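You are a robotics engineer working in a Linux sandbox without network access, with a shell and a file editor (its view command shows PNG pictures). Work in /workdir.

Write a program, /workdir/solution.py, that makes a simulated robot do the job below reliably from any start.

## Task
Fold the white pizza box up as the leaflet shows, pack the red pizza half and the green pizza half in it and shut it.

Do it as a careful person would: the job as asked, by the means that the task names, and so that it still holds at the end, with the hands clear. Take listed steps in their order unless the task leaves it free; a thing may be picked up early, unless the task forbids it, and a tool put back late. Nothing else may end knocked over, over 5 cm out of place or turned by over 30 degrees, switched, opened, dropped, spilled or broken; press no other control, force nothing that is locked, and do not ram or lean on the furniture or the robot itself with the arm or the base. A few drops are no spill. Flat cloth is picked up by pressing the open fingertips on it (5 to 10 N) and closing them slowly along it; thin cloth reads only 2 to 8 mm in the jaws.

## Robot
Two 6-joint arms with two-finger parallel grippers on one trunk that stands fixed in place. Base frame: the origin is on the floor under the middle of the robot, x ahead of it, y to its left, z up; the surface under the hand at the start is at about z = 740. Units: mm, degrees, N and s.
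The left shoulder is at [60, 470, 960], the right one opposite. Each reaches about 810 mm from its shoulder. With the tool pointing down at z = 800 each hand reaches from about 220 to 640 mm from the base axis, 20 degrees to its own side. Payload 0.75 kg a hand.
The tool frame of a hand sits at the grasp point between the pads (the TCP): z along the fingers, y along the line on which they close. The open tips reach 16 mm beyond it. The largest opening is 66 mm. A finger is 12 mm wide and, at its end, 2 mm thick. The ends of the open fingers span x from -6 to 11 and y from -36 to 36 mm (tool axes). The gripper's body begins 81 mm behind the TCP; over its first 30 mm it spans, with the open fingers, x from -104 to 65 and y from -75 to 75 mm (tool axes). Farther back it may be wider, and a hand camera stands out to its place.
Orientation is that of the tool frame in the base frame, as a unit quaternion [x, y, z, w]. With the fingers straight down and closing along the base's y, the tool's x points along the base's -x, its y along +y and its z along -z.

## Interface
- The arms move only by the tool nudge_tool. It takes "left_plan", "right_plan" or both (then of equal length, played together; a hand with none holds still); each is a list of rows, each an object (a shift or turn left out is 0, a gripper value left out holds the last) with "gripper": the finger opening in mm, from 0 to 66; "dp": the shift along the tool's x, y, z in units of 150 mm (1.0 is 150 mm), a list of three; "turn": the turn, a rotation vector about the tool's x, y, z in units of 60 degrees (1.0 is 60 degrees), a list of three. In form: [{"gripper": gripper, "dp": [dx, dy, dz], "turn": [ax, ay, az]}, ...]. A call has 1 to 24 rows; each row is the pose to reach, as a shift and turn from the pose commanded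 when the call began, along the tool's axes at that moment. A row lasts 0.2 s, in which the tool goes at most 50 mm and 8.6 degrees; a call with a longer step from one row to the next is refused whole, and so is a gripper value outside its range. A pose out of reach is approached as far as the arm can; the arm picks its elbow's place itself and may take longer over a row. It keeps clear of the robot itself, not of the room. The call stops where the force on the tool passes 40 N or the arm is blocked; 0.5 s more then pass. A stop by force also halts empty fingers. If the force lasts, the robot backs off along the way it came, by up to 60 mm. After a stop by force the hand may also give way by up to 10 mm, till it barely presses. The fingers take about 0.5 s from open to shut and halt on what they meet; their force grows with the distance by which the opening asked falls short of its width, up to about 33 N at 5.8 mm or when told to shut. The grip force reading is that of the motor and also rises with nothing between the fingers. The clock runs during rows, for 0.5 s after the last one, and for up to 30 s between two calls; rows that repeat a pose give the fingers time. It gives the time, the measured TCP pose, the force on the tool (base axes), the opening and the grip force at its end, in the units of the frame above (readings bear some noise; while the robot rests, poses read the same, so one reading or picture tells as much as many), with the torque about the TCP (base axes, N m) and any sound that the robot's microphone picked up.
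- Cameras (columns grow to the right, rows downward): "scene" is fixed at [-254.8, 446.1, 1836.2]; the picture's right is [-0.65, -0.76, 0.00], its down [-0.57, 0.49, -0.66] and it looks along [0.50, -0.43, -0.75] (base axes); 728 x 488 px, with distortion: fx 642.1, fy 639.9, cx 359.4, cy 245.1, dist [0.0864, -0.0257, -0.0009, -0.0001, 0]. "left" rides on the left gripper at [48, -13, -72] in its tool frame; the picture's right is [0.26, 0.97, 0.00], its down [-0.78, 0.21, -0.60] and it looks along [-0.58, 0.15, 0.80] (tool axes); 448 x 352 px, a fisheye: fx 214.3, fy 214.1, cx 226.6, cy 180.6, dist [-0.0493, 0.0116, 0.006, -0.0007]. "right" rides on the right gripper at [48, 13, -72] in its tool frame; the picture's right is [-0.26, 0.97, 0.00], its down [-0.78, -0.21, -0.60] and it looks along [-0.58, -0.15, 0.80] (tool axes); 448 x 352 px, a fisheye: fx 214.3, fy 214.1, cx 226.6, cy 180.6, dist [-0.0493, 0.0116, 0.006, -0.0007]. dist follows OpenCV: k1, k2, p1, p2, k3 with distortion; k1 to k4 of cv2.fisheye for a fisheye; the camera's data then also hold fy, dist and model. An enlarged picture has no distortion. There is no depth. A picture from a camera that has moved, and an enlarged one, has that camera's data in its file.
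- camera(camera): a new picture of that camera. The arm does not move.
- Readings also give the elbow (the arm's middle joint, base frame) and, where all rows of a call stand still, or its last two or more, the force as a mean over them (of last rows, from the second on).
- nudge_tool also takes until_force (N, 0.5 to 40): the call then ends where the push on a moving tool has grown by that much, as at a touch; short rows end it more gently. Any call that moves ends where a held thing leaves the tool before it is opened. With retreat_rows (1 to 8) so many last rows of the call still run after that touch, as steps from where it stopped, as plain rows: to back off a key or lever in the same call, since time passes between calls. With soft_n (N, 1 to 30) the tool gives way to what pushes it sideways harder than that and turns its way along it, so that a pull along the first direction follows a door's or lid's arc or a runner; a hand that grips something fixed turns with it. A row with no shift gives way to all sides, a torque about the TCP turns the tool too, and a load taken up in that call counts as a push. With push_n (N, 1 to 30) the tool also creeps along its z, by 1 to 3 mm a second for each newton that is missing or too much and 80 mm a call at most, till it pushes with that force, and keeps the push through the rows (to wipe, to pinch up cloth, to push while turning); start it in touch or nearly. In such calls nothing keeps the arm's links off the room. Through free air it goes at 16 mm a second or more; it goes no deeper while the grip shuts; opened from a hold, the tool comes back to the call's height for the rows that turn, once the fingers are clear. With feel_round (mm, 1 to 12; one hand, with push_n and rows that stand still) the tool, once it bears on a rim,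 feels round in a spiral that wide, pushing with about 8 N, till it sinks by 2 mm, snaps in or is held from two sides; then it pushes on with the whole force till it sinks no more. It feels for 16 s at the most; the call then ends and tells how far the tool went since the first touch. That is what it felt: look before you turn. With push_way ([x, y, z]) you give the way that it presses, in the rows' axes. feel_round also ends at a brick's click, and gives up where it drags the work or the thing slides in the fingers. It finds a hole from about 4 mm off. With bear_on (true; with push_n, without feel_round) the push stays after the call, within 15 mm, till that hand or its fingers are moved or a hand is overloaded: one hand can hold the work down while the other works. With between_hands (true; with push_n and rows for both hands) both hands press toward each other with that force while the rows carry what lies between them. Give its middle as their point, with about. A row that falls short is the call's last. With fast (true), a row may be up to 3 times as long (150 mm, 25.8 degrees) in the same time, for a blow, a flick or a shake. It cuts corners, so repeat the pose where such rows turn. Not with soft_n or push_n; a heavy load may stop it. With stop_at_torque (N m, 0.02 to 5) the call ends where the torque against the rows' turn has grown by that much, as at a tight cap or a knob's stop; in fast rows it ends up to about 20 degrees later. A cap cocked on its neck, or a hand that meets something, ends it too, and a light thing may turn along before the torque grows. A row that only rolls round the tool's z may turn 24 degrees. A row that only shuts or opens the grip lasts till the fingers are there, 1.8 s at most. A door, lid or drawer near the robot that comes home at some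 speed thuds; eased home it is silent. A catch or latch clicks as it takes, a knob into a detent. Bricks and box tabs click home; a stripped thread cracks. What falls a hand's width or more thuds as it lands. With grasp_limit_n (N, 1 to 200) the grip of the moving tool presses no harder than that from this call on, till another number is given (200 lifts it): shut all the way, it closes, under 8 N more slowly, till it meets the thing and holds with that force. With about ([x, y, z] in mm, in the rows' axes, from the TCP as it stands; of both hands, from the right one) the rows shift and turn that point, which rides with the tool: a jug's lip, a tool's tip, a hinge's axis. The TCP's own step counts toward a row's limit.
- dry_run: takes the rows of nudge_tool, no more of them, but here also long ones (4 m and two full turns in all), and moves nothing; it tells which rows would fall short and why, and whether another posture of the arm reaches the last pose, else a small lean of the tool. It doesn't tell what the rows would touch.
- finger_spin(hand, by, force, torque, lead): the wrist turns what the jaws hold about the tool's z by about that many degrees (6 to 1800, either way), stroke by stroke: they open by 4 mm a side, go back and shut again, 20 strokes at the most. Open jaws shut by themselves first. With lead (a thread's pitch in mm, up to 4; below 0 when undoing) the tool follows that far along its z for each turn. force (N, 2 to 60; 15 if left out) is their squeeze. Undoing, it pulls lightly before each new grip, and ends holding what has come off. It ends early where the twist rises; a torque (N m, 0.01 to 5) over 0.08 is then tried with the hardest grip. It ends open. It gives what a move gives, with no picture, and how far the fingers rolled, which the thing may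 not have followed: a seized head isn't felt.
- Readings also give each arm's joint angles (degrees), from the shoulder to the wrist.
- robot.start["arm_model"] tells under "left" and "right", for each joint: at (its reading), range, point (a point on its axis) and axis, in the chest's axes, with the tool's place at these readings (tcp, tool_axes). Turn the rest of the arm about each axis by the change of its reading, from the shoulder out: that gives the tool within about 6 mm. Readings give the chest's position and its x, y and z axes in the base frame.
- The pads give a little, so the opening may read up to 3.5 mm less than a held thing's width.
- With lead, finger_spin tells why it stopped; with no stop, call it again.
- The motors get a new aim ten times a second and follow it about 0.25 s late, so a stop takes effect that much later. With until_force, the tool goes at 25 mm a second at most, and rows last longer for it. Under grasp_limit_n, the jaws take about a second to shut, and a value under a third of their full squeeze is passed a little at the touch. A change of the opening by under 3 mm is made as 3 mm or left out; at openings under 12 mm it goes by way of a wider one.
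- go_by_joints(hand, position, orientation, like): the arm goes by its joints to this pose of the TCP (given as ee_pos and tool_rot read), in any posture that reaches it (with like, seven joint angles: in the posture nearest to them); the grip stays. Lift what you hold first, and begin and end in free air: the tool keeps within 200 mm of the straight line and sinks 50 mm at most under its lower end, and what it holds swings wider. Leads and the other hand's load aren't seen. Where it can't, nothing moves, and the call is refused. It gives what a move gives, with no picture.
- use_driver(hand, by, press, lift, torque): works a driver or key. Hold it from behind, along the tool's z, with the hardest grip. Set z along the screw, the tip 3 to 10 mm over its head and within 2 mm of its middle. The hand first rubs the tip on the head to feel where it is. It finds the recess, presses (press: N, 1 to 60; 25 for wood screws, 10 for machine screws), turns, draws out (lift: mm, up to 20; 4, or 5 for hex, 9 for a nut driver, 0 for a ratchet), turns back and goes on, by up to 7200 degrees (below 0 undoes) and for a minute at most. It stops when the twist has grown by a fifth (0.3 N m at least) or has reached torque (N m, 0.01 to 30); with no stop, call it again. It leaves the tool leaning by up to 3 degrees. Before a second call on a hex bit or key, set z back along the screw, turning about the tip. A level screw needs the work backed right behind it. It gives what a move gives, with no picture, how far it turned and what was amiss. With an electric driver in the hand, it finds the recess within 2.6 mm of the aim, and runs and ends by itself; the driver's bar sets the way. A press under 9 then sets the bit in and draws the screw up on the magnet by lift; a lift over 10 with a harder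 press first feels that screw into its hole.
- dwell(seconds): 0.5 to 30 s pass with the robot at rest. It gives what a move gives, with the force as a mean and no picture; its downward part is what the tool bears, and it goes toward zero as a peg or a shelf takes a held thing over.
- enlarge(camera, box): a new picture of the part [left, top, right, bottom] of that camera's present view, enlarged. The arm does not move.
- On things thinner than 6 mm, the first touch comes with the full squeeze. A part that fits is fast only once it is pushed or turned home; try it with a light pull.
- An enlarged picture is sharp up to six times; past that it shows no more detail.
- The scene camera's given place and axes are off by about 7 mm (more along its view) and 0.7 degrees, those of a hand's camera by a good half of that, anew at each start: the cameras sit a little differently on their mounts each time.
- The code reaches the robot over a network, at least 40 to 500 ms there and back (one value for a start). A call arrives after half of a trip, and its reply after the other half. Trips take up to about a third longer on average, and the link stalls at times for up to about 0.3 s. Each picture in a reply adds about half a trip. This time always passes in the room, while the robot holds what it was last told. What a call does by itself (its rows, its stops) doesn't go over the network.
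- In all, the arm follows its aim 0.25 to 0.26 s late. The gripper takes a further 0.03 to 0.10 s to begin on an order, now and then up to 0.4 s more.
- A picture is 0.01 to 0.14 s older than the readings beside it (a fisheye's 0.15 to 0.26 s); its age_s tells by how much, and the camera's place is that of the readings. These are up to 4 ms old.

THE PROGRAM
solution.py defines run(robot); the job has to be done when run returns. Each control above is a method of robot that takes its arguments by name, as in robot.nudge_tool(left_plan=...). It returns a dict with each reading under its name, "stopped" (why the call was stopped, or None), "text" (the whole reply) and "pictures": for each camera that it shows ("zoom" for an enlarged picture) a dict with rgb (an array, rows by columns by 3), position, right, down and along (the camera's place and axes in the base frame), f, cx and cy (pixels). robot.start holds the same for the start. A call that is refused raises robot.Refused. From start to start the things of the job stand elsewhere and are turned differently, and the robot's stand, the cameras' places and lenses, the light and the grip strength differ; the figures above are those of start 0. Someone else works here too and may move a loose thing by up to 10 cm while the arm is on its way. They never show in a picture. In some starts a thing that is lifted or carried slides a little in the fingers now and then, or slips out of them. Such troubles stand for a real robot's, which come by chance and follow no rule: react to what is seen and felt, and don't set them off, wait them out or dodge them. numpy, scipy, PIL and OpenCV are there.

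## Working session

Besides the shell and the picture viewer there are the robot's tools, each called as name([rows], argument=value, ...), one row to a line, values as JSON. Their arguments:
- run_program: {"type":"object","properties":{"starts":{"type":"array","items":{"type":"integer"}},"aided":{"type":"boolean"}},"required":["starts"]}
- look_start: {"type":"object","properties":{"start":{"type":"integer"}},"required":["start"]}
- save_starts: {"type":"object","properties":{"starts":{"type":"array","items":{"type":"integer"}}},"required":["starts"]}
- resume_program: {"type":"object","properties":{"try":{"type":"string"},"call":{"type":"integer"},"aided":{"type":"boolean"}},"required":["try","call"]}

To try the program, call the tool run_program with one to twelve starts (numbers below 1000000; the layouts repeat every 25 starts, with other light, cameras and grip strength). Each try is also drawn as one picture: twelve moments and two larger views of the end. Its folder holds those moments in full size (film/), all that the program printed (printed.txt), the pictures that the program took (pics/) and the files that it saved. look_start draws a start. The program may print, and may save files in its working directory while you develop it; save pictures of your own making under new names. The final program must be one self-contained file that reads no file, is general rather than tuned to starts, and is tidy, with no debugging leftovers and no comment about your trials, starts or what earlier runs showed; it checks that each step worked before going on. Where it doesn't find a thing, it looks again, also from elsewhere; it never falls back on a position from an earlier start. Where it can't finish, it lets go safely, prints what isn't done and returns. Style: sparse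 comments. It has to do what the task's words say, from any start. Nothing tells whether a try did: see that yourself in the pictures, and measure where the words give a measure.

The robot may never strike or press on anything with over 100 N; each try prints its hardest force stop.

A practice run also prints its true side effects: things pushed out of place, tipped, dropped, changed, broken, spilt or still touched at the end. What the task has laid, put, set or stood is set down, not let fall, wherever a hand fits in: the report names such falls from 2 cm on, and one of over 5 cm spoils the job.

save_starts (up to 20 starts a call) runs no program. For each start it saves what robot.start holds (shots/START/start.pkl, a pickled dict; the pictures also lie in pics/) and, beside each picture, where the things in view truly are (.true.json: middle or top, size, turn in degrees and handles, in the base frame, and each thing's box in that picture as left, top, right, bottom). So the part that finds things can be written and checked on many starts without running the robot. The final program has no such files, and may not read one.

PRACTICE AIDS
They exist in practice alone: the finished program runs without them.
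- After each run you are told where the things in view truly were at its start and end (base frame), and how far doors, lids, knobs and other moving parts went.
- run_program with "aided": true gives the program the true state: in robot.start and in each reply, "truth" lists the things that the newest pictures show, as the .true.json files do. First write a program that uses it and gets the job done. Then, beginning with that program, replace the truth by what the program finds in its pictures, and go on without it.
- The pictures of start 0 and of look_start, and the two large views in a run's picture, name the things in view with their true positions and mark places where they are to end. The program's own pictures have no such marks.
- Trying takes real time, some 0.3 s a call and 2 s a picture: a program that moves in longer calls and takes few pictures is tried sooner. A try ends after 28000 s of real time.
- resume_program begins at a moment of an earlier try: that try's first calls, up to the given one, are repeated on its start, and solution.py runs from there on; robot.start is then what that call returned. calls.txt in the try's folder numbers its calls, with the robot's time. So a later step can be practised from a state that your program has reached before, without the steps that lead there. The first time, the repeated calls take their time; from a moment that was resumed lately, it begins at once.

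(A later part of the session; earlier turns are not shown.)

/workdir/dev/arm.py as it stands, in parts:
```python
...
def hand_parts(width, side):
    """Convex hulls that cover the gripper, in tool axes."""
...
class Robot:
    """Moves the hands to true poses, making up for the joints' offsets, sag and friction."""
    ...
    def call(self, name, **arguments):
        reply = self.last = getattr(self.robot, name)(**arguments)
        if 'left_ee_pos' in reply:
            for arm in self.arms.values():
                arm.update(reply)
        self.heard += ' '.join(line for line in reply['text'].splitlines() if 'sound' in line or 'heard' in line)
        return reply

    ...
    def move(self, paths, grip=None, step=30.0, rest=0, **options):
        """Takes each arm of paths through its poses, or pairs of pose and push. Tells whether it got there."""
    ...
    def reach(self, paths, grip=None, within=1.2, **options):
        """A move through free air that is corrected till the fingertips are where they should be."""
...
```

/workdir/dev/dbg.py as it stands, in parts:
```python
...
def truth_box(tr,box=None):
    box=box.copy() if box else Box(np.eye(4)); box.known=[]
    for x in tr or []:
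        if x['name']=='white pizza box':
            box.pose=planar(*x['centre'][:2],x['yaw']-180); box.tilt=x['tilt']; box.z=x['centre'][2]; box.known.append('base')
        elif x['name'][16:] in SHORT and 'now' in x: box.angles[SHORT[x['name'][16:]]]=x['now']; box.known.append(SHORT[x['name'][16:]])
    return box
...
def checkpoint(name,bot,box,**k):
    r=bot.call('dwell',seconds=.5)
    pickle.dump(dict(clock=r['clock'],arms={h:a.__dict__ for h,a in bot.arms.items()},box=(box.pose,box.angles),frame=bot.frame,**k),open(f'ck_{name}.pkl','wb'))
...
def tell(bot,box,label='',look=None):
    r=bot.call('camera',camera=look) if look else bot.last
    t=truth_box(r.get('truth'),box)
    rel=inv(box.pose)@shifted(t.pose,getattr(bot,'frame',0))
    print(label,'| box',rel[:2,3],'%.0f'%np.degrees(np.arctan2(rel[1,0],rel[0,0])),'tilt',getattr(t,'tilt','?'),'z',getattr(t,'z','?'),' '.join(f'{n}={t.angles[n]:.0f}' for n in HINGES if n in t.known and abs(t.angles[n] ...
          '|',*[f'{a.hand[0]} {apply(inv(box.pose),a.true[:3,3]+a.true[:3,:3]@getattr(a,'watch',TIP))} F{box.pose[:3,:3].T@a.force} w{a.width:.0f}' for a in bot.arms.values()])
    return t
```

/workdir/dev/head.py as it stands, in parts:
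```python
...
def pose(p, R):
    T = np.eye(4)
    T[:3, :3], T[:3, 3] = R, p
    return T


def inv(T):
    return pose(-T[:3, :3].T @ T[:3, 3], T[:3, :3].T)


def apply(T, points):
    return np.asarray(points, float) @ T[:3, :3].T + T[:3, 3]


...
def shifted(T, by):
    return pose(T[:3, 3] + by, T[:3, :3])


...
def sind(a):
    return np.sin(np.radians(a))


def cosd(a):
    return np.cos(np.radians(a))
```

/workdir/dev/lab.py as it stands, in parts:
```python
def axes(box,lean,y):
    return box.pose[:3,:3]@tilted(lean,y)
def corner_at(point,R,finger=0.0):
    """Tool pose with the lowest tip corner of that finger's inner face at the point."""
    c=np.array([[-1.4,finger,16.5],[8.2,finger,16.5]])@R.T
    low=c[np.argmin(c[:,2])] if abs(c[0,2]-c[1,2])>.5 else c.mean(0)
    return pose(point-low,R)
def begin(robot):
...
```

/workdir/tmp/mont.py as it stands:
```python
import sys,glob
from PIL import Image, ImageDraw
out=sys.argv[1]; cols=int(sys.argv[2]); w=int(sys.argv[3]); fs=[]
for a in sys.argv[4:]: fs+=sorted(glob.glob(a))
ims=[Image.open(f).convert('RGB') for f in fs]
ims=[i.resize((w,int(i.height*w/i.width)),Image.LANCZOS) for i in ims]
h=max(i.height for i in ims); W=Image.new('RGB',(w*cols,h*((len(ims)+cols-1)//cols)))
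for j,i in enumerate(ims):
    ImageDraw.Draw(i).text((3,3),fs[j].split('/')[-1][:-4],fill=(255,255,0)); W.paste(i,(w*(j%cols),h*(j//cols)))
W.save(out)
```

```bash
cd /workdir && head -8 runs/014_start9/printed.txt; ls runs/014_start9/pics | tr '\n' ' '; python3 tmp/mont.py tmp/a.png 2 900 'runs/014_start9/film/0[1-4]*.png'
```

```text
above | box [0.3 0.7] 0 tilt 0 z 741.0  | l [-124.8   26.    12.5] F[ 0.2 -2.   1.9] w66 r [ 19.8 -42.   13.4] F[-0.9 -3.1 -4.4] w0
hold | box [0.3 0.7] 0 tilt 0 z 741.0  | l [-124.8   26.    12.5] F[ 0.4 -1.9  1.9] w66 r [ 19.4 -41.1   4.9] F[ 1.1  1.7 18.7] w0
down | box [0.3 0.7] 0 tilt 0 z 741.0  | l [-124.7   24.9    1. ] F[-0.5  1.5  6.6] w66 r [ 19.4 -41.1   4.9] F[ 0.5  1.5 18.9] w0
in | box [0.3 0.7] 0 tilt 0 z 741.0  | l [-120.4   26.8    1.8] F[-4.9 -1.  -0.8] w66 r [ 19.6 -41.    4.9] F[ 2.   2.3 18.2] w0
arc 5 | box [1.3 0.8] -1 tilt 0 z 741.0  | l [-120.2   26.6    3.4] F[-2.4 -0.7 -5.6] w66 r [ 19.7 -40.9   4.9] F[ 1.4  2.1 19.5] w0
arc 10 | box [1.3 0.8] -1 tilt 0 z 741.0  | l [-116.9   26.     7.9] F[-1.5 -0.2 -4.6] w66 r [ 19.7 -40.9   4.9] F[ 1.7  1.6 18.6] w0
arc 20 | box [1.3 0.8] -1 tilt 0 z 741.0  | l [-111.6   28.3   15.4] F[-1.3  0.1 -4.7] w66 r [ 19.7 -40.8   4.9] F[ 1.   1.3 18.5] w0
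arc 35 | box [1.3 0.8] -1 tilt 0 z 741.0  | l [-106.2   30.3   24.2] F[-2.1  0.5 -6.5] w66 r [ 19.7 -40.8   4.9] F[ 1.9  2.1 17.5] w0
029_scene.json 029_scene.png 043_scene.json 043_scene.png 044_left.json 044_left.png 061_scene.json 061_scene.png 
```

View /workdir/tmp/a.png

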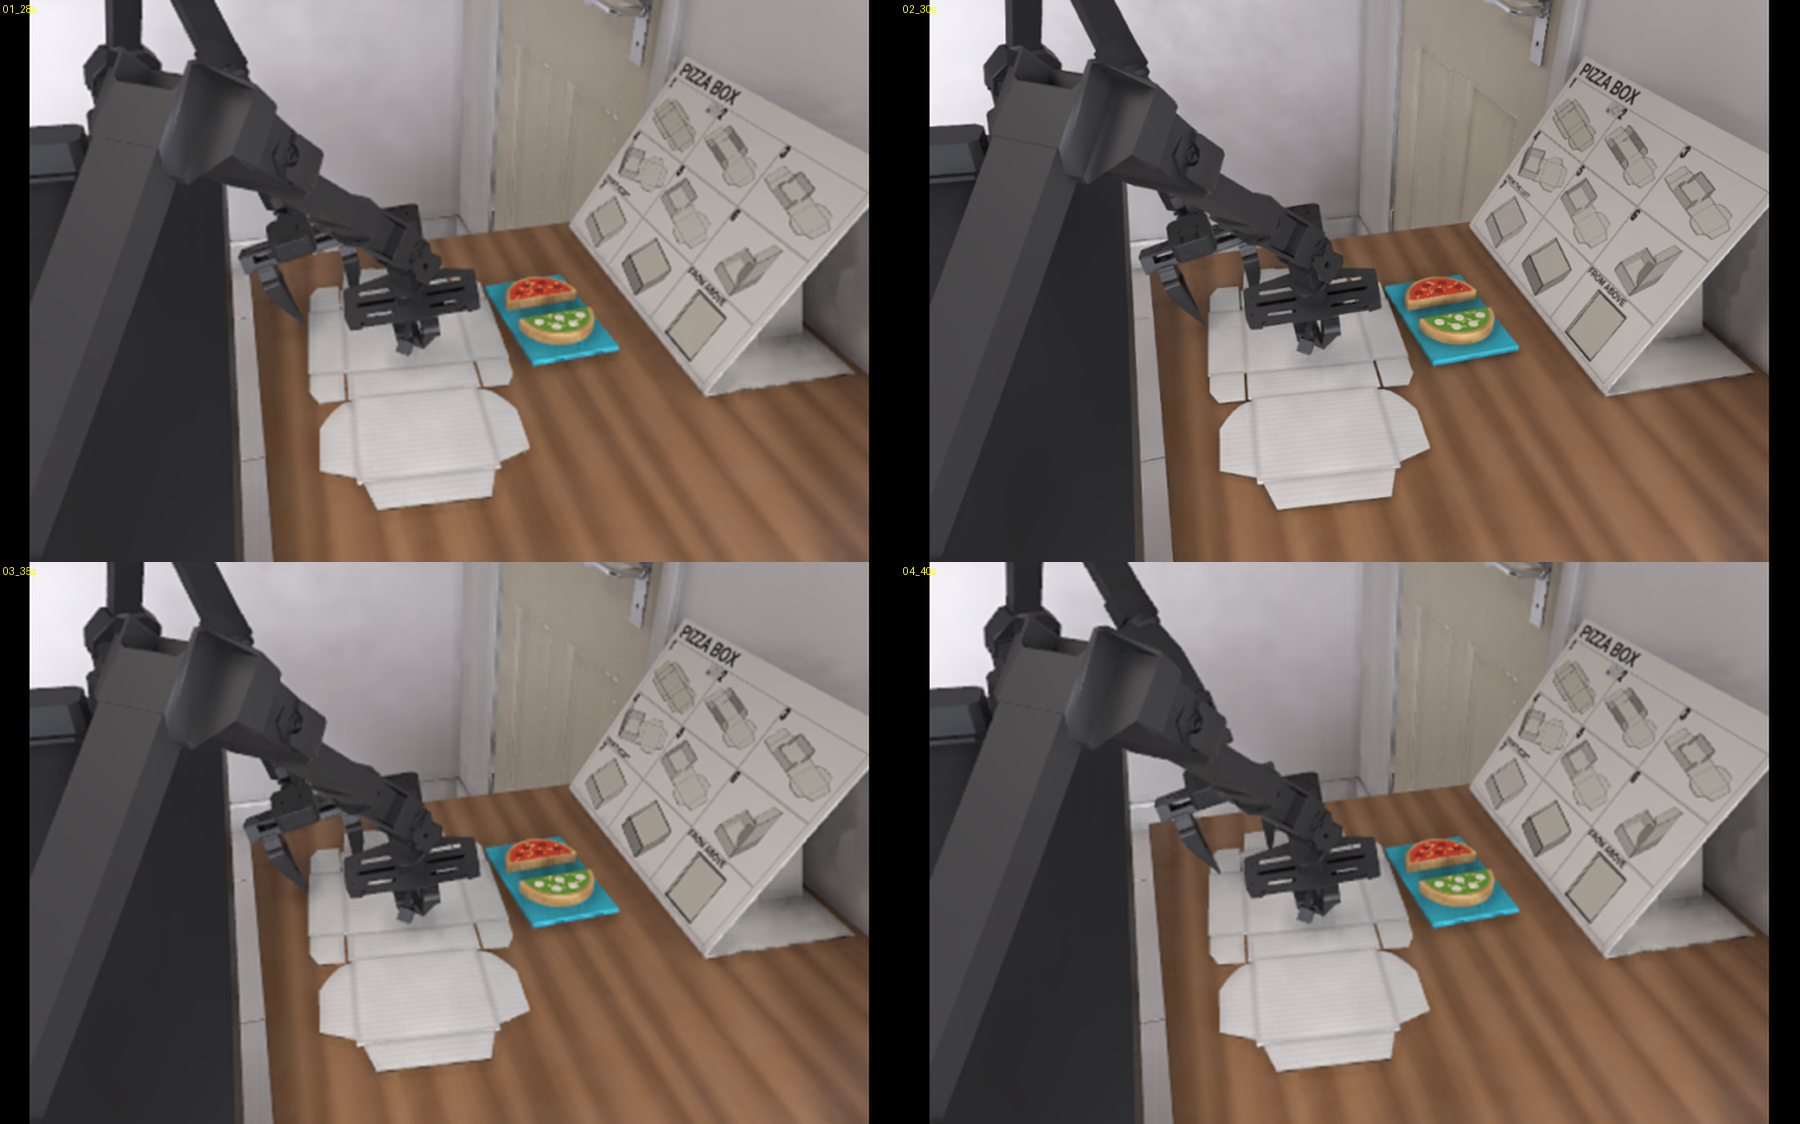

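```bash
cd /workdir && sed -i "s/{t.angles\[n\]:.0f}' for n in HINGES if n in t.known and abs(t.angles\[n\])>.5/{t.angles[n]:.1f}' for n in HINGES if n in t.known and abs(t.angles[n])>.25/" dev/dbg.py && cat > dev/e6.py <<'E'
def run(robot):
    bot,box=begin(robot); L,R=bot.left,bot.right
    P=lambda *p:apply(box.pose,p); V=lambda *p:box.pose[:3,:3]@p
    RR=axes(box,(10,25),[-1,0,0]); L.watch=np.array([3.4,-33,16.5])
    bot.reach({R:corner_at(P(20,-20,12),RR)},grip={R:0})
    H=corner_at(P(20,-20,3),RR)
    bot.move({R:[H,(H,V(0,0,-20))]},step=5)
    for lean,f in (((15,-5),8),((15,-5),13),((30,-5),10)):
        RL=axes(box,lean,[1,0,0])
        bot.move({L:shifted(L.goal,[0,0,20])})
        bot.reach({L:corner_at(P(-125,30,12),RL,-33)})
        tell(bot,box,f'above {lean} {f}','scene')
        bot.move({L:[corner_at(P(-125,30,0),RL,-33),(corner_at(P(-125,30,0),RL,-33),V(0,0,-4))]},step=5); tell(bot,box,'down')
        bot.move({L:(corner_at(P(-121,30,0),RL,-33),V(f,0,-3)),R:(H,V(-f/2,0,-20))},step=4); tell(bot,box,'in')
        for z in (0,1,2,4,8):
            bot.move({L:(corner_at(P(-121,30,z),RL,-33),V(f,0,1))},step=4); t=tell(bot,box,f'z {z}')
        if t.angles['sideR']>3: break
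        bot.move({L:corner_at(P(-125,30,20),RL,-33),R:(H,V(0,0,-20))})
    checkpoint('up',bot,box)
E
./mk @009/cal dbg lab e6
```

```text
009_start9 [['18', '25.0', 's', 'dwell']]
```

resume_program(try="009_start9", call=18, aided=true)

```text
start 9: the program ran to its end; ended at 45 s after 18 calls; force stops 0; side effects: pizza box is still touched; pizza box right side is still touched; picture: runs/015_start9/film.png
truly, at the start (base frame, mm): white pizza box middle [383.0, 38.0, 741.0], turned 174.0 degrees; red pizza half middle [574.0, 71.0, 756.0], turned 92.0 degrees; white pizza box inside top [383.0, 36.0, 743.0], turned 174.0 degrees; green pizza half middle [576.0, -19.0, 756.0], turned -88.0 degrees; white pizza box lid middle [364.0, -139.0, 741.0], turned to 0.0 degrees (shut 90.0, open 0.0); white pizza box lid flap middle [355.0, -221.0, 741.0], turned to 0.0 degrees (shut 90.0, open 0.0); white pizza box left lid wing middle [452.0, -152.0, 741.0], turned to 0.0 degrees (shut 90.0, open 0.0); white pizza box right front ear middle [295.0, 142.0, 741.0], turned to -0.0 degrees (shut 90.0, open 0.0); white pizza box right lid wing middle [275.0, -132.0, 741.0], turned to 0.0 degrees (shut 90.0, open 0.0); white pizza box back wall middle [373.0, -53.0, 741.0], turned to -0.0 degrees (shut 90.0, open 0.0); white pizza box front wall middle [393.0, 129.0, 741.0], turned to -0.0 degrees (shut 90.0, open 0.0); white pizza box wall top middle [396.0, 155.0, 741.0], turned to -0.0 degrees (shut 90.0, open 0.0); white pizza box right side middle [284.0, 49.0, 741.0], turned to -0.0 degrees (shut 90.0, open 0.0); white pizza box inner wall middle [399.0, 180.0, 741.0], turned to 0.0 degrees (shut 90.0, open 0.0); white pizza box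 left back ear middle [471.0, -63.0, 741.0], turned to 0.0 degrees (shut 90.0, open 0.0); white pizza box right back ear middle [275.0, -42.0, 741.0], turned to 0.0 degrees (shut 90.0, open 0.0)
truly, at the end (base frame, mm): white pizza box middle [383.0, 38.0, 741.0], turned 174.0 degrees; red pizza half middle [574.0, 71.0, 756.0], turned 92.0 degrees; white pizza box inside top [383.0, 36.0, 743.0], turned 174.0 degrees; green pizza half middle [576.0, -19.0, 756.0], turned -88.0 degrees; white pizza box right side middle [285.0, 49.0, 744.0], turned to 5.6 degrees (shut 90.0, open 0.0); white pizza box back wall middle [373.0, -53.0, 741.0], turned to 0.0 degrees (shut 90.0, open 0.0); white pizza box right front ear middle [296.0, 143.0, 744.0], turned to 0.0 degrees (shut 90.0, open 0.0); white pizza box left side middle [482.0, 27.0, 742.0], turned to 0.0 degrees (shut 90.0, open 0.0); white pizza box left back ear middle [472.0, -64.0, 742.0], turned to 0.0 degrees (shut 90.0, open 0.0); white pizza box front wall middle [394.0, 129.0, 742.0], turned to 0.0 degrees (shut 90.0, open 0.0); white pizza box right back ear middle [275.0, -42.0, 744.0], turned to 0.0 degrees (shut 90.0, open 0.0); white pizza box wall top middle [396.0, 155.0, 742.0], turned to -0.0 degrees (shut 90.0, open 0.0); white pizza box left front ear middle [492.0, 121.0, 742.0], turned to 0.0 degrees (shut 90.0, open 0.0); white pizza box inner wall middle [399.0, 180.0, 742.0], turned to -0.0 degrees (shut 90.0, open 0.0); white pizza box lid middle [364.0, -139.0, 741.0], turned to -0.0 degrees (shut 90.0, open 0.0); white pizza box left lid wing middle [452.0, -152.0, 742.0], turned to 0.0 degrees (shut 90.0, open 0.0)
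truly, parts that move: white pizza box lid turns from 90 (shut) to 0 (open) degrees: 0 at the start, 0 to 0 on the way, -0 at the end; white pizza box lid flap turns from 90 (shut) to 0 (open) degrees: 0 at the start, 0 to 0 on the way, 0 at the end; white pizza box left lid wing turns from 90 (shut) to 0 (open) degrees: 0 at the start, 0 to 0 on the way, 0 at the end; white pizza box right front ear turns from 90 (shut) to 0 (open) degrees: -0 at the start, -0 to -0 on the way, 0 at the end; white pizza box right lid wing turns from 90 (shut) to 0 (open) degrees: 0 at the start, 0 to 0 on the way, 0 at the end; white pizza box back wall turns from 90 (shut) to 0 (open) degrees: -0 at the start, -0 to -0 on the way, 0 at the end; white pizza box front wall turns from 90 (shut) to 0 (open) degrees: -0 at the start, -0 to -0 on the way, 0 at the end; white pizza box wall top turns from 90 (shut) to 0 (open) degrees: -0 at the start, -0 to -0 on the way, -0 at the end
above (15, -5) 8 | box [0.3 0.7] 0 tilt 0 z 741.0  | l [-125.2   25.9   11.2] F[ 3.2 -8.  -4.6] w66 r [ 18.5 -15.2   4.9] F[-2.8 -5.4 27. ] w0
down | box [0.3 0.7] 0 tilt 0 z 741.0  | l [-126.2   26.5   -0.1] F[-1.5  2.3  7. ] w66 r [ 18.4 -15.1   5. ] F[-3.1 -2.7 26.8] w0
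in | box [0.3 0.7] 0 tilt 0 z 741.0  | l [-120.3   26.4    1.6] F[-10.3   4.2   8.4] w66 r [ 18.7 -15.2   5. ] F[ 1.  -3.5 26.5] w0
z 0 | box [0.3 0.7] 0 tilt 0 z 741.0  | l [-120.4   26.4    1.7] F[-6.5  2.1 -1.7] w66 r [ 18.8 -15.2   5. ] F[ 0.9 -4.7 29.7] w0
z 1 | box [0.3 0.7] 0 tilt 0 z 741.0  | l [-120.3   26.5    1.8] F[-2.8 -1.4 -5.3] w66 r [ 18.8 -15.2   5. ] F[ 1.4 -3.2 29.8] w0
z 2 | box [0.3 0.7] 0 tilt 0 z 741.0 sideR=0.5 | l [-120.3   26.5    2.4] F[-8.5  2.9 -3.3] w66 r [ 18.8 -15.2   5. ] F[ 1.5 -3.9 27.3] w0
z 4 | box [0.3 0.7] 0 tilt 0 z 741.0 sideR=1.7 | l [-120.4   26.5    3.4] F[-5.1  0.4 -5.6] w66 r [ 18.8 -15.2   5. ] F[ 1.3 -3.7 29.3] w0
z 8 | box [0.3 0.7] 0 tilt 0 z 741.0 sideR=5.5 | l [-120.2   26.5    6.3] F[-2.9 -2.3 -7.1] w66 r [ 18.8 -15.2   5. ] F[ 1.9 -3.3 30. ] w0
```

```bash
cd /workdir && cat > dev/e6.py <<'E'
def run(robot):
    bot,box=begin(robot); L,R=bot.left,bot.right
    P=lambda *p:apply(box.pose,p); V=lambda *p:box.pose[:3,:3]@p
    RL=axes(box,(15,-5),[1,0,0]); H=R.goal
    for a in (15,25,35,50,70):
        f=8*(a<30)+4*(a==35)
        bot.move({L:(corner_at(P(-76.5-44*cosd(a),30,min(44*sind(a),30)),RL,-33),V(f*cosd(a),0,1-f*sind(a))),R:(H,V(-f/2,0,-20))},step=4); tell(bot,box,f'arc {a}')
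    for x in (-90,-80,-70,-60,-55,-50):
        bot.move({L:corner_at(P(x,30,26),RL,-33)},step=4); tell(bot,box,f'over {x}')
        bot.move({L:corner_at(P(-120,30,24),RL,-33)},step=8); tell(bot,box,f'back')
    bot.call('dwell',seconds=10); tell(bot,box,'later')
    tell(bot,box,'pic','scene')
E
./mk @015/up dbg lab e6
```

```text
015_start9 [['36', '44.5', 's', 'dwell']]
```

resume_program(try="015_start9", call=36, aided=true)

```text
start 9: the program ran to its end; ended at 93 s after 19 calls; force stops 0; side effects: pizza box is still touched; picture: runs/016_start9/film.png
truly, at the start (base frame, mm): white pizza box middle [383.0, 38.0, 741.0], turned 174.0 degrees; red pizza half middle [574.0, 71.0, 756.0], turned 92.0 degrees; white pizza box inside top [383.0, 36.0, 743.0], turned 174.0 degrees; green pizza half middle [576.0, -19.0, 756.0], turned -88.0 degrees; white pizza box lid middle [364.0, -139.0, 741.0], turned to 0.0 degrees (shut 90.0, open 0.0); white pizza box lid flap middle [355.0, -221.0, 741.0], turned to 0.0 degrees (shut 90.0, open 0.0); white pizza box left lid wing middle [452.0, -152.0, 741.0], turned to 0.0 degrees (shut 90.0, open 0.0); white pizza box right front ear middle [295.0, 142.0, 741.0], turned to -0.0 degrees (shut 90.0, open 0.0); white pizza box right lid wing middle [275.0, -132.0, 741.0], turned to 0.0 degrees (shut 90.0, open 0.0); white pizza box back wall middle [373.0, -53.0, 741.0], turned to -0.0 degrees (shut 90.0, open 0.0); white pizza box front wall middle [393.0, 129.0, 741.0], turned to -0.0 degrees (shut 90.0, open 0.0); white pizza box wall top middle [396.0, 155.0, 741.0], turned to -0.0 degrees (shut 90.0, open 0.0); white pizza box right side middle [284.0, 49.0, 741.0], turned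 to -0.0 degrees (shut 90.0, open 0.0); white pizza box inner wall middle [399.0, 180.0, 741.0], turned to 0.0 degrees (shut 90.0, open 0.0); white pizza box left back ear middle [471.0, -63.0, 741.0], turned to 0.0 degrees (shut 90.0, open 0.0); white pizza box right back ear middle [275.0, -42.0, 741.0], turned to 0.0 degrees (shut 90.0, open 0.0)
truly, at the end (base frame, mm): white pizza box middle [406.0, 23.0, 741.0], turned 175.0 degrees; red pizza half middle [589.0, 67.0, 756.0], turned 86.0 degrees; white pizza box inside top [406.0, 21.0, 743.0], turned 175.0 degrees; green pizza half middle [583.0, -22.0, 756.0], turned -94.0 degrees; white pizza box right side middle [307.0, 32.0, 742.0], turned to 0.1 degrees (shut 90.0, open 0.0); white pizza box back wall middle [397.0, -69.0, 742.0], turned to 0.0 degrees (shut 90.0, open 0.0); white pizza box right front ear middle [316.0, 126.0, 742.0], turned to 0.0 degrees (shut 90.0, open 0.0); white pizza box left side middle [505.0, 13.0, 742.0], turned to 0.1 degrees (shut 90.0, open 0.0); white pizza box left back ear middle [496.0, -78.0, 742.0], turned to 0.1 degrees (shut 90.0, open 0.0); white pizza box front wall middle [415.0, 114.0, 742.0], turned to 0.0 degrees (shut 90.0, open 0.0); white pizza box right back ear middle [299.0, -59.0, 742.0], turned to 0.0 degrees (shut 90.0, open 0.0); white pizza box wall top middle [417.0, 140.0, 742.0], turned to -0.0 degrees (shut 90.0, open 0.0); white pizza box left front ear middle [513.0, 107.0, 742.0], turned to 0.4 degrees (shut 90.0, open 0.0); white pizza box lid middle [389.0, -155.0, 742.0], turned to -0.0 degrees (shut 90.0, open 0.0); white pizza box inner wall middle [419.0, 165.0, 742.0], turned to -0.0 degrees (shut 90.0, open 0.0); toy serving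 board middle [587.0, 23.0, 744.0], turned -95.0 degrees
truly, parts that move: white pizza box lid turns from 90 (shut) to 0 (open) degrees: 0 at the start, 0 to 0 on the way, -0 at the end; white pizza box lid flap turns from 90 (shut) to 0 (open) degrees: 0 at the start, 0 to 0 on the way, 0 at the end; white pizza box left lid wing turns from 90 (shut) to 0 (open) degrees: 0 at the start, 0 to 0 on the way, 0 at the end; white pizza box right front ear turns from 90 (shut) to 0 (open) degrees: -0 at the start, -0 to -0 on the way, 0 at the end; white pizza box right lid wing turns from 90 (shut) to 0 (open) degrees: 0 at the start, 0 to 0 on the way, 0 at the end; white pizza box back wall turns from 90 (shut) to 0 (open) degrees: -0 at the start, -0 to -0 on the way, 0 at the end; white pizza box front wall turns from 90 (shut) to 0 (open) degrees: -0 at the start, -0 to -0 on the way, 0 at the end; white pizza box wall top turns from 90 (shut) to 0 (open) degrees: -0 at the start, -0 to -0 on the way, -0 at the end
0.7] 0 tilt 0 z 741.0  | l [-107.1   31.3   17.9] F[ 0.8 -1.4 -4.2] w66 r [ 18.5 -15.2   5. ] F[-3.6 -8.4 25.9] w0
arc 35 | box [0.3 0.7] 0 tilt 0 z 741.0  | l [-108.9   29.1   22.6] F[-0.2  0.8 -5.4] w66 r [ 18.6 -15.    5. ] F[-0.4 -2.4 24.6] w0
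arc 50 | box [0.3 0.7] 0 tilt 0 z 741.0  | l [-105.8   26.4   28.2] F[-1.1  0.1 -5.2] w66 r [ 18.6 -15.1   4.9] F[-3.7 -2.8 24.3] w0
arc 70 | box [2.2 0.9] 0 tilt 0 z 741.0  | l [-102.4   22.8   28.7] F[-13.   11.2   3.9] w66 r [ 20.8 -15.2   4.9] F[ 0.1  0.7 23.5] w0
over -90 | box [3.2 1. ] 0 tilt 0 z 741.0  | l [-101.2   21.1   26.4] F[-11.9   7.9   3.8] w66 r [ 21.2 -15.2   4.9] F[-0.6  0.6 22.4] w0
back | box [3.2 1. ] 0 tilt 0 z 741.0  | l [-120.4   24.2   23.6] F[ 5.3 -6.3 -3.5] w66 r [ 21.1 -15.1   5. ] F[-1.6 -1.  24.5] w0
over -80 | box [ 6.4 -0.7] 0 tilt 0 z 741.0  | l [-96.7  20.2  23.2] F[-15.9  11.7   3.3] w66 r [ 24.8 -17.    4.7] F[-2.  -4.4 22.1] w0
back | box [ 6.4 -0.7] 0 tilt 0 z 741.0  | l [-120.3   25.5   22.5] F[ 5.3 -7.9 -4.1] w66 r [ 24.7 -16.9   4.8] F[-3.2 -5.1 24.3] w0
over -70 | box [10.8 -3.2] 0 tilt 0 z 741.0 fearL=0.3 | l [-90.6  19.   22.8] F[-17.9  13.    3.1] w66 r [ 30.2 -19.8   4.8] F[-0.5 -5.1 23.1] w0
back | box [10.9 -4.2] 0 tilt 0 z 741.0 fearL=0.3 | l [-119.3   24.5   23.2] F[ 6.1 -7.2 -3.1] w66 r [ 30.1 -19.8   4.9] F[-1.4 -4.1 24.2] w0
over -60 | box [16.3 -7.6] 0 tilt 0 z 741.0 fearL=0.3 | l [-82.8  18.1  21.6] F[-20.3  12.1   2.5] w66 r [ 36.6 -23.7   4.8] F[ 1.6 -3.7 22.7] w0
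back | box [17.3 -7.5] 0 tilt 0 z 741.0 fearL=0.3 | l [-121.    24.2   22.8] F[ 5.8 -6.8 -4.3] w66 r [ 36.4 -23.6   4.9] F[ 0.2 -4.2 23. ] w0
over -55 | box [20.5 -9.2] 1 tilt 0 z 741.0 fearL=0.4 | l [-78.1  17.8  22.2] F[-22.3  13.8   3.6] w66 r [ 40.3 -25.9   5.1] F[ 2.2 -4.7 22.9] w0
back | box [20.5 -9.2] 1 tilt 0 z 741.0 fearL=0.4 | l [-120.6   24.6   23.6] F[ 4.9 -7.6 -4.8] w66 r [ 40.  -25.9   5.2] F[ 0.7 -5.2 24.6] w0
over -50 | box [ 24.9 -12.7] 1 tilt 0 z 741.0 fearL=0.4 | l [-72.9  17.5  23.6] F[-23.3  15.3   5.3] w66 r [ 45.3 -28.9   4.8] F[ 4.6 -4.6 21.6] w0
back | box [ 24.9 -12.7] 1 tilt 0 z 741.0 fearL=0.4 | l [-120.3   25.2   23. ] F[ 5.2 -7.5 -4.1] w66 r [ 44.9 -28.8   5.1] F[ 3.4 -5.3 24.4] w0
later | box [ 24.8 -11.7] 1 tilt 0 z 741.0 fearL=0.4 | l [-120.2   25.6   22.9] F[ 5.9 -6.6 -3.5] w66 r [ 44.5 -28.7   5.1] F[ 3.  -4.  23.4] w0
pic | box [ 24.8 -11.7] 1 tilt 0 z 741.0 fearL=0.4 | l [-120.2   25.6   22.9] F[ 5.9 -6.6 -3.5] w66 r [ 44.5 -28.7   5.1] F[ 3.  -4.  23.4] w0
```

```bash
cd /workdir && head -1 runs/016_start9/printed.txt; cat >> dev/dbg.py <<'E'
from scipy.optimize import nnls
def hull_gap(A,B):
    if (np.maximum(A.min(0)-B.max(0),B.min(0)-A.max(0))>60).any(): return 60.
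    D=(A[:,None]-B).reshape(-1,3)
    w,r=nnls(np.vstack([D.T,np.full(len(D),1e3)]),np.r_[0,0,0,1e3])
    return float(np.linalg.norm(D.T@w/w.sum()))
PARTS=['f+','f-','rail','cam','body','dummy']
def hands_gap(TL,wl,TR,wr):
    return min((hull_gap(apply(TL,a),apply(TR,b)),PARTS[i],PARTS[j]) for i,a in enumerate(hand_parts(wl,1)) for j,b in enumerate(hand_parts(wr,-1)))
_move=Robot.move
def checked_move(self,paths,grip=None,**k):
    n=max(len(p) if isinstance(p,list) else 1 for p in paths.values()); worst=(99,)
    for i in range(n):
        T={}
        for a in self.arms.values():
            p=paths.get(a,a.goal); p=p[min(i,len(p)-1)] if isinstance(p,list) else p
            T[a]=p[0] if isinstance(p,tuple) else p
        w={a:(grip or {}).get(a,a.width) for a in T}
        worst=min(worst,hands_gap(T[self.left],w[self.left],T[self.right],w[self.right]))
    if worst[0]<4: print('  !! hands close',worst)
    return _move(self,paths,grip,**k)
Robot.move=checked_move
E
cat > dev/e6.py <<'E'
def run(robot):
    bot,box=begin(robot); L,R=bot.left,bot.right
    P=lambda *p:apply(box.pose,p); V=lambda *p:box.pose[:3,:3]@p
    RR=axes(box,(0,28),[-1,0,0]); L.watch=np.array([3.4,-33,16.5])
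    bot.reach({R:corner_at(P(0,-58,12),RR)},grip={R:0})
    H=corner_at(P(0,-58,3),RR)
    bot.move({R:[H,(H,V(0,0,-20))]},step=5)
    Y=50
    for lean,f in (((12,-12),8),((12,-12),12),((0,-12),12),((25,-12),12)):
        RL=axes(box,lean,[1,0,0])
        bot.move({L:shifted(L.goal,[0,0,20])})
        bot.reach({L:corner_at(P(-125,Y,12),RL,-33)})
        tell(bot,box,f'above {lean} {f}','scene')
        bot.move({L:[corner_at(P(-125,Y,0),RL,-33),(corner_at(P(-125,Y,0),RL,-33),V(0,0,-4))]},step=5); tell(bot,box,'down')
        bot.move({L:(corner_at(P(-121,Y,0),RL,-33),V(f,0,-3)),R:(H,V(-f/2,0,-20))},step=4); tell(bot,box,'in')
        bot.move({L:[(corner_at(P(-76.5-44*cosd(a),Y,44*sind(a)),RL,-33),V(f*cosd(a),0,1-f*sind(a))) for a in (0,10,20,30)]},step=10); t=tell(bot,box,f'arc')
        if t.angles['sideR']>3: break
        bot.move({L:corner_at(P(-125,Y,20),RL,-33),R:(H,V(0,0,-20))})
    else: return
    checkpoint('up',bot,box); tell(bot,box,'wait')
    for a in (40,50,70):
        f=6*(a==40)
        bot.move({L:(corner_at(P(-76.5-44*cosd(a),Y,min(44*sind(a),30)),RL,-33),V(f*cosd(a),0,1-f*sind(a))),R:(H,V(-f/2,0,-20))},step=4); tell(bot,box,f'arc {a}')
    for x in (-90,-80,-70,-60,-55,-50):
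        bot.move({L:corner_at(P(x,Y,26),RL,-33)},step=6); tell(bot,box,f'over {x}')
        bot.move({L:corner_at(P(-120,Y,20),RL,-33)},step=12); t=tell(bot,box,f'back')
        if t.angles['sideR']<3: break
    bot.call('dwell',seconds=10); tell(bot,box,'later')
E
./mk @009/cal dbg lab e6
```

```text
arc 15 | box [0.3 0.7] 0 tilt 0 z 741.0  | l [-108.    29.8   11.9] F[-0.5  0.5 -5.3] w66 r [ 18.6 -15.3   5.1] F[ -2.7 -10.   27.6] w0
009_start9 [['18', '25.0', 's', 'dwell']]
```

resume_program(try="009_start9", call=18, aided=true)

```text
start 9: the program ran to its end; ended at 70 s after 40 calls; force stops 0; side effects: pizza box is still touched; picture: runs/017_start9/film.png
truly, at the start (base frame, mm): white pizza box middle [383.0, 38.0, 741.0], turned 174.0 degrees; red pizza half middle [574.0, 71.0, 756.0], turned 92.0 degrees; white pizza box inside top [383.0, 36.0, 743.0], turned 174.0 degrees; green pizza half middle [576.0, -19.0, 756.0], turned -88.0 degrees; white pizza box lid middle [364.0, -139.0, 741.0], turned to 0.0 degrees (shut 90.0, open 0.0); white pizza box lid flap middle [355.0, -221.0, 741.0], turned to 0.0 degrees (shut 90.0, open 0.0); white pizza box left lid wing middle [452.0, -152.0, 741.0], turned to 0.0 degrees (shut 90.0, open 0.0); white pizza box right front ear middle [295.0, 142.0, 741.0], turned to -0.0 degrees (shut 90.0, open 0.0); white pizza box right lid wing middle [275.0, -132.0, 741.0], turned to 0.0 degrees (shut 90.0, open 0.0); white pizza box back wall middle [373.0, -53.0, 741.0], turned to -0.0 degrees (shut 90.0, open 0.0); white pizza box front wall middle [393.0, 129.0, 741.0], turned to -0.0 degrees (shut 90.0, open 0.0); white pizza box wall top middle [396.0, 155.0, 741.0], turned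 to -0.0 degrees (shut 90.0, open 0.0); white pizza box right side middle [284.0, 49.0, 741.0], turned to -0.0 degrees (shut 90.0, open 0.0); white pizza box inner wall middle [399.0, 180.0, 741.0], turned to 0.0 degrees (shut 90.0, open 0.0); white pizza box left back ear middle [471.0, -63.0, 741.0], turned to 0.0 degrees (shut 90.0, open 0.0); white pizza box right back ear middle [275.0, -42.0, 741.0], turned to 0.0 degrees (shut 90.0, open 0.0)
truly, at the end (base frame, mm): white pizza box middle [386.0, 40.0, 741.0], turned 172.0 degrees; red pizza half middle [576.0, 71.0, 756.0], turned 91.0 degrees; white pizza box inside top [386.0, 38.0, 743.0], turned 172.0 degrees; green pizza half middle [577.0, -19.0, 756.0], turned -89.0 degrees; white pizza box back wall middle [373.0, -51.0, 742.0], turned to 0.0 degrees (shut 90.0, open 0.0); white pizza box right side middle [288.0, 54.0, 741.0], turned to 0.0 degrees (shut 90.0, open 0.0); white pizza box right front ear middle [301.0, 147.0, 742.0], turned to 0.0 degrees (shut 90.0, open 0.0); white pizza box right back ear middle [275.0, -37.0, 742.0], turned to 0.1 degrees (shut 90.0, open 0.0); white pizza box left back ear middle [471.0, -64.0, 742.0], turned to 0.0 degrees (shut 90.0, open 0.0); white pizza box left side middle [484.0, 26.0, 742.0], turned to 0.0 degrees (shut 90.0, open 0.0); white pizza box lid middle [361.0, -137.0, 742.0], turned to -0.1 degrees (shut 90.0, open 0.0); white pizza box front wall middle [399.0, 131.0, 742.0], turned to 0.0 degrees (shut 90.0, open 0.0); white pizza box wall top middle [403.0, 156.0, 742.0], turned to -0.0 degrees (shut 90.0, open 0.0); white pizza box right lid wing middle [273.0, -127.0, 742.0], turned to 0.0 degrees (shut 90.0, open 0.0); white pizza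 box left lid wing middle [449.0, -152.0, 742.0], turned to -0.0 degrees (shut 90.0, open 0.0); white pizza box inner wall middle [406.0, 182.0, 742.0], turned to -0.0 degrees (shut 90.0, open 0.0)
truly, parts that move: white pizza box lid turns from 90 (shut) to 0 (open) degrees: 0 at the start, -0.1 to 0 on the way, -0.1 at the end; white pizza box lid flap turns from 90 (shut) to 0 (open) degrees: 0 at the start, 0 to 0 on the way, 0 at the end; white pizza box left lid wing turns from 90 (shut) to 0 (open) degrees: 0 at the start, 0 to 0 on the way, -0 at the end; white pizza box right front ear turns from 90 (shut) to 0 (open) degrees: -0 at the start, -0 to -0 on the way, 0 at the end; white pizza box right lid wing turns from 90 (shut) to 0 (open) degrees: 0 at the start, 0 to 0 on the way, 0 at the end; white pizza box back wall turns from 90 (shut) to 0 (open) degrees: -0 at the start, -0 to -0 on the way, 0 at the end; white pizza box front wall turns from 90 (shut) to 0 (open) degrees: -0 at the start, -0 to -0 on the way, 0 at the end; white pizza box wall top turns from 90 (shut) to 0 (open) degrees: -0 at the start, -0 to -0 on the way, -0 at the end
  !! hands close (2.617766173478465, 'dummy', 'dummy')
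  !! hands close (2.617766173478465, 'dummy', 'dummy')
  !! hands close (2.617766173478465, 'dummy', 'dummy')
  !! hands close (2.617766173478465, 'dummy', 'dummy')
above (12, -12) 8 | box [0.3 0.7] 0 tilt 0 z 741.0  | l [-126.5   45.6   12.2] F[-0.3  1.4 -5.5] w66 r [ -0.5 -54.1   5.2] F[-0.7 -1.3 26.3] w0
down | box [0.3 0.7] 0 tilt 0 z 741.0  | l [-125.    45.9    0.6] F[ 1.2 -1.3  8.5] w66 r [ -0.4 -54.1   5.2] F[-1.2 -2.2 27.2] w0
in | box [0.3 0.7] 0 tilt 0 z 741.0  | l [-120.3   46.9    2.6] F[-10.8   3.6  -1.2] w66 r [ -0.3 -54.1   5.3] F[-0.6 -6.2 26.7] w0
arc | box [1.3 0.8] -1 tilt 0 z 741.0  | l [-104.4   51.    22.1] F[-0.5 -0.1 -5. ] w66 r [ -0.3 -54.    5.3] F[ 1.  -4.4 29.5] w0
above (12, -12) 12 | box [1.1 1.8] -1 tilt 0 z 741.0  | l [-124.3   44.6   13. ] F[ 4.3 -5.3 -5.4] w66 r [  0.2 -53.6   4.9] F[-5.6 -8.2 23.1] w0
down | box [1.1 1.8] -1 tilt 0 z 741.0  | l [-125.8   46.4    0.8] F[0.2 1.6 6.1] w66 r [  0.4 -53.4   4.8] F[-6.2 -8.  22.8] w0
in | box [2.1 1.9] -1 tilt 0 z 741.0  | l [-110.6   48.     4.9] F[-2.4 -0.3 -3.1] w66 r [  0.6 -52.7   5.3] F[ 4.9 -2.  31.7] w0
arc | box [2.  2.9] -1 tilt 0 z 741.0  | l [-100.7   54.    22.5] F[-0.9  0.3 -5. ] w66 r [  0.5 -52.6   5.4] F[ 6.  -0.3 27.6] w0
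above (0, -12) 12 | box [2.  2.9] -1 tilt 0 z 741.0  | l [-125.1   45.    14. ] F[-4.6  5.   2.2] w66 r [  0.5 -52.5   5.2] F[-2.1 -1.5 18.4] w0
down | box [2.  2.9] -1 tilt 0 z 741.0  | l [-123.5   44.6    2.6] F[-0.3 -1.3 12.1] w66 r [  0.6 -52.5   5.1] F[-1.7 -2.  18.3] w0
in | box [2.  2.9] -1 tilt 0 z 741.0  | l [-99.5  51.8   6. ] F[-1.9  1.1 -1.9] w66 r [  0.5 -52.5   5.3] F[ 4.5 -2.4 30.4] w0
arc | box [2.  2.9] -1 tilt 0 z 741.0  | l [-98.2  53.2  21.1] F[-0.7  0.3 -5.8] w66 r [  0.4 -52.4   5.4] F[ 4.5 -2.  28.9] w0
above (25, -12) 12 | box [2.  2.9] -1 tilt 0 z 741.0  | l [-125.4   45.8   12.2] F[ 0.3 -0.6  4. ] w66 r [  0.4 -52.3   5.2] F[-3.5 -4.  17.2] w0
down | box [2.  2.9] -1 tilt 0 z 741.0  | l [-123.7   45.1    1.1] F[-1.2 -0.8 10.8] w66 r [  0.5 -52.3   5.1] F[-4.5 -3.4 17.5] w0
in | box [3. 3.] -2 tilt 0 z 741.0  | l [-117.9   46.3    2.3] F[-10.4   3.2  -1.2] w66 r [  0.5 -52.5   5.3] F[ 4.7 -1.3 25.9] w0
arc | box [3. 3.] -2 tilt 0 z 741.0  | l [-101.2   55.1   21.1] F[-1.   0.4 -3.8] w66 r [  0.5 -52.2   5.4] F[ 3.7 -2.  27.7] w0
```

```bash
cd /workdir && cat > dev/e6.py <<'E'
def run(robot):
    bot,box=begin(robot); L,R=bot.left,bot.right
    P=lambda *p:apply(box.pose,p); V=lambda *p:box.pose[:3,:3]@p
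    RR=axes(box,(0,30),[-1,0,0]); L.watch=np.array([3.4,-33,16.5])
    bot.reach({R:corner_at(P(0,-60,12),RR)},grip={R:0})
    H=corner_at(P(0,-60,3),RR)
    bot.move({R:[H,(H,V(0,0,-22))]},step=5)
    Y=55; bot.call('camera',camera='scene')
    def brief():
        t=truth_box(bot.last['truth'],box); p=apply(inv(box.pose)@L.true,L.watch)
        return t.angles['sideR'],f"{p[0]:.1f},{p[2]:.1f}:{t.angles['sideR']:.1f}"
    for lean,f in (((15,-3),8),((15,-3),14),((-3,-10),12),((30,-5),12)):
        RL=axes(box,lean,[1,0,0])
        bot.move({L:shifted(L.goal,[0,0,20])})
        bot.reach({L:corner_at(P(-124,Y,12),RL,-33)})
        C=lambda x,z:corner_at(P(x,Y,z),RL,-33); out=[]
        bot.move({L:[C(-124,0),(C(-124,0),V(0,0,-6))]},step=5); out.append(brief()[1])
        bot.move({L:(C(-119,0),V(5,0,-7))},step=4); out.append(brief()[1])
        bot.move({L:(C(-120,0),V(f,0,-7)),R:(H,V(-f/2,0,-22))},step=4); out.append(brief()[1])
        bot.move({L:(C(-120,0),V(f,0,-1))},step=4); out.append(brief()[1]+' |')
        best=0
        for a in (2,4,6,9,12,16,20,25,30,36,42):
            bot.move({L:(C(-76.5-43.5*cosd(a),44*sind(a)),V(f*cosd(a),0,-f*sind(a)*.7))},step=10); t,s=brief(); out.append(s)
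            if t<best-1 or (a>8 and t<1): break
            best=max(best,t)
        print(lean,f,*out); tell(bot,box)
        if t>25: checkpoint('up',bot,box); break
        bot.move({L:C(-125,20),R:(H,V(0,0,-22))})
E
./mk @009/cal dbg lab e6
```

```text
009_start9 [['18', '25.0', 's', 'dwell']]
```

resume_program(try="009_start9", call=18, aided=true)

```text
start 9: the program ran to its end; ended at 92 s after 66 calls; force stops 0; side effects: pizza box is still touched; picture: runs/018_start9/film.png
truly, at the start (base frame, mm): white pizza box middle [383.0, 38.0, 741.0], turned 174.0 degrees; red pizza half middle [574.0, 71.0, 756.0], turned 92.0 degrees; white pizza box inside top [383.0, 36.0, 743.0], turned 174.0 degrees; green pizza half middle [576.0, -19.0, 756.0], turned -88.0 degrees; white pizza box lid middle [364.0, -139.0, 741.0], turned to 0.0 degrees (shut 90.0, open 0.0); white pizza box lid flap middle [355.0, -221.0, 741.0], turned to 0.0 degrees (shut 90.0, open 0.0); white pizza box left lid wing middle [452.0, -152.0, 741.0], turned to 0.0 degrees (shut 90.0, open 0.0); white pizza box right front ear middle [295.0, 142.0, 741.0], turned to -0.0 degrees (shut 90.0, open 0.0); white pizza box right lid wing middle [275.0, -132.0, 741.0], turned to 0.0 degrees (shut 90.0, open 0.0); white pizza box back wall middle [373.0, -53.0, 741.0], turned to -0.0 degrees (shut 90.0, open 0.0); white pizza box front wall middle [393.0, 129.0, 741.0], turned to -0.0 degrees (shut 90.0, open 0.0); white pizza box wall top middle [396.0, 155.0, 741.0], turned to -0.0 degrees (shut 90.0, open 0.0); white pizza box right side middle [284.0, 49.0, 741.0], turned to -0.0 degrees (shut 90.0, open 0.0); white pizza box inner wall middle [399.0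, 180.0, 741.0], turned to 0.0 degrees (shut 90.0, open 0.0); white pizza box left back ear middle [471.0, -63.0, 741.0], turned to 0.0 degrees (shut 90.0, open 0.0); white pizza box right back ear middle [275.0, -42.0, 741.0], turned to 0.0 degrees (shut 90.0, open 0.0)
truly, at the end (base frame, mm): white pizza box middle [388.0, 39.0, 741.0], turned 171.0 degrees; red pizza half middle [578.0, 70.0, 756.0], turned 90.0 degrees; white pizza box inside top [387.0, 37.0, 743.0], turned 171.0 degrees; green pizza half middle [578.0, -20.0, 756.0], turned -90.0 degrees; white pizza box back wall middle [374.0, -52.0, 742.0], turned to 0.0 degrees (shut 90.0, open 0.0); white pizza box right side middle [290.0, 54.0, 742.0], turned to 0.8 degrees (shut 90.0, open 0.0); white pizza box right front ear middle [304.0, 147.0, 742.0], turned to 0.0 degrees (shut 90.0, open 0.0); white pizza box right back ear middle [276.0, -36.0, 742.0], turned to 0.1 degrees (shut 90.0, open 0.0); white pizza box left back ear middle [472.0, -66.0, 742.0], turned to 0.0 degrees (shut 90.0, open 0.0); white pizza box lid middle [360.0, -137.0, 742.0], turned to -0.0 degrees (shut 90.0, open 0.0); white pizza box left side middle [486.0, 24.0, 742.0], turned to 0.0 degrees (shut 90.0, open 0.0); white pizza box front wall middle [402.0, 130.0, 742.0], turned to 0.0 degrees (shut 90.0, open 0.0); white pizza box wall top middle [406.0, 155.0, 742.0], turned to -0.0 degrees (shut 90.0, open 0.0); white pizza box right lid wing middle [272.0, -127.0, 742.0], turned to -0.0 degrees (shut 90.0, open 0.0); white pizza box left lid wing middle [448.0, -154.0, 742.0], turned to 0.0 degrees (shut 90.0, open 0.0); white pizza box inner wall middle [409.0, 180.0, 742.0], turned to -0.0 degrees (shut 90.0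, open 0.0)
truly, parts that move: white pizza box lid turns from 90 (shut) to 0 (open) degrees: 0 at the start, 0 to 0 on the way, -0 at the end; white pizza box lid flap turns from 90 (shut) to 0 (open) degrees: 0 at the start, 0 to 0 on the way, 0 at the end; white pizza box left lid wing turns from 90 (shut) to 0 (open) degrees: 0 at the start, 0 to 0 on the way, 0 at the end; white pizza box right front ear turns from 90 (shut) to 0 (open) degrees: -0 at the start, -0 to -0 on the way, 0 at the end; white pizza box right lid wing turns from 90 (shut) to 0 (open) degrees: 0 at the start, 0 to 0 on the way, -0 at the end; white pizza box back wall turns from 90 (shut) to 0 (open) degrees: -0 at the start, -0 to -0 on the way, 0 at the end; white pizza box front wall turns from 90 (shut) to 0 (open) degrees: -0 at the start, -0 to -0 on the way, 0 at the end; white pizza box wall top turns from 90 (shut) to 0 (open) degrees: -0 at the start, -0 to -0 on the way, -0 at the end
(15, -3) 8 -121.1,1.7:-0.0 -120.9,-0.3:0.1 -120.7,-0.3:0.1 -120.0,-0.5:0.2 | -119.6,-0.6:0.1 -119.2,0.7:1.5 -118.5,3.1:1.4 -110.9,7.1:1.1 -110.5,9.5:1.1 -110.7,12.5:1.1 -110.7,14.5:1.1 -109.3,17.7:1.1 -108.4,20.0:1.1 -106.7,22.5:1.1 -104.9,26.1:1.1
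 | box [1.1 1.8] -1 tilt 0 z 741.0 sideR=1.1 | l [-104.9   54.6   26.1] F[-1.4  0.3 -5. ] w66 r [  0.6 -56.    5.3] F[ -2.3 -10.1  28.9] w0
(15, -3) 14 -124.1,-0.2:1.1 -123.4,-0.4:1.1 -116.3,-0.3:1.2 -116.0,-0.3:1.2 | -116.1,-0.4:1.2 -115.7,0.8:2.5 -115.7,2.5:4.7 -115.2,5.0:7.6 -104.0,11.0:0.2
 | box [4.1 2.1] -2 tilt 0 z 741.0  | l [-104.   60.   11.] F[-0.2  0.9 -4.9] w66 r [  1.5 -55.6   5.4] F[ 5.6 -2.2 28.5] w0
(-3, -10) 12 -123.1,5.9:0.2 -122.2,6.7:0.2 -98.6,6.0:0.2 -99.6,7.4:0.2 | -100.1,7.3:0.2 -100.5,7.3:0.2 -101.7,8.3:0.2 -101.9,10.0:0.2
 | box [4.1 2.1] -2 tilt 0 z 741.0  | l [-101.9   55.1   10. ] F[ 4.7 -2.3 -5.1] w66 r [  1.3 -55.7   5.4] F[ 1.1 -6.  30.4] w0
(30, -5) 12 -122.0,0.5:0.2 -120.9,0.6:0.2 -115.3,0.7:0.2 -114.8,2.4:1.1 | -114.6,3.7:2.9 -108.0,8.2:0.8
 | box [5.1 2.2] -3 tilt 0 z 741.0 sideR=0.8 | l [-108.    55.     8.2] F[ 0.5  0.8 -5.6] w66 r [  1.6 -55.5   5.4] F[ 6.7 -0.5 30.4] w0
```

```bash
cd /workdir && cat > dev/e6.py <<'E'
def run(robot):
    bot,box=begin(robot); L,R=bot.left,bot.right
    P=lambda *p:apply(box.pose,p); V=lambda *p:box.pose[:3,:3]@p
    RR=axes(box,(5,27),[-.6,1,0]); L.watch=np.array([3.4,-33,16.5])
    bot.reach({R:corner_at(P(55,0,12),RR),L:corner_at(P(-124,10,30),axes(box,(15,-5),[1,0,0]),-33)},grip={R:0})
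    H=corner_at(P(55,0,3),RR)
    bot.move({R:[H,(H,V(0,0,-22))]},step=5)
    Y=5; bot.call('camera',camera='scene')
    def brief():
        t=truth_box(bot.last['truth'],box); p=apply(inv(box.pose)@L.true,L.watch)
        return t.angles['sideR'],f"{p[0]:.1f},{p[2]:.1f}:{t.angles['sideR']:.1f}"
    for lean,f in (((15,-3),10),((15,-3),16),((8,-3),20),((30,-5),16)):
        RL=axes(box,lean,[1,0,0])
        bot.move({L:shifted(L.goal,[0,0,20])})
        bot.reach({L:corner_at(P(-124,Y,12),RL,-33)})
        C=lambda x,z:corner_at(P(x,Y,z),RL,-33); out=[]
        bot.move({L:[C(-124,0),(C(-124,0),V(0,0,-6))]},step=5); out.append(brief()[1])
        bot.move({L:(C(-119,0),V(7,0,-7))},step=4); out.append(brief()[1])
        bot.move({L:(C(-120,0),V(f,0,-7)),R:(H,V(-f*.7,0,-22))},step=4); out.append(brief()[1])
        bot.move({L:(C(-120,0),V(f,0,-1))},step=4); out.append(brief()[1]+' |')
        best=0
        for a in (2,4,6,9,12,16,20,25,30,36,42):
            bot.move({L:(C(-76.5-43.5*cosd(a),44*sind(a)),V(f*cosd(a),0,-f*sind(a)*.7))},step=10); t,s=brief(); out.append(s+str(L.force.round()))
            if t<best-1 or (a>8 and t<2): break
            best=max(best,t)
        print(lean,f,*out); tell(bot,box)
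        if t>25: checkpoint('up',bot,box); break
        bot.move({L:C(-125,20),R:(H,V(0,0,-22))})
E
./mk @009/cal dbg lab e6
```

```text
009_start9 [['18', '25.0', 's', 'dwell']]
```

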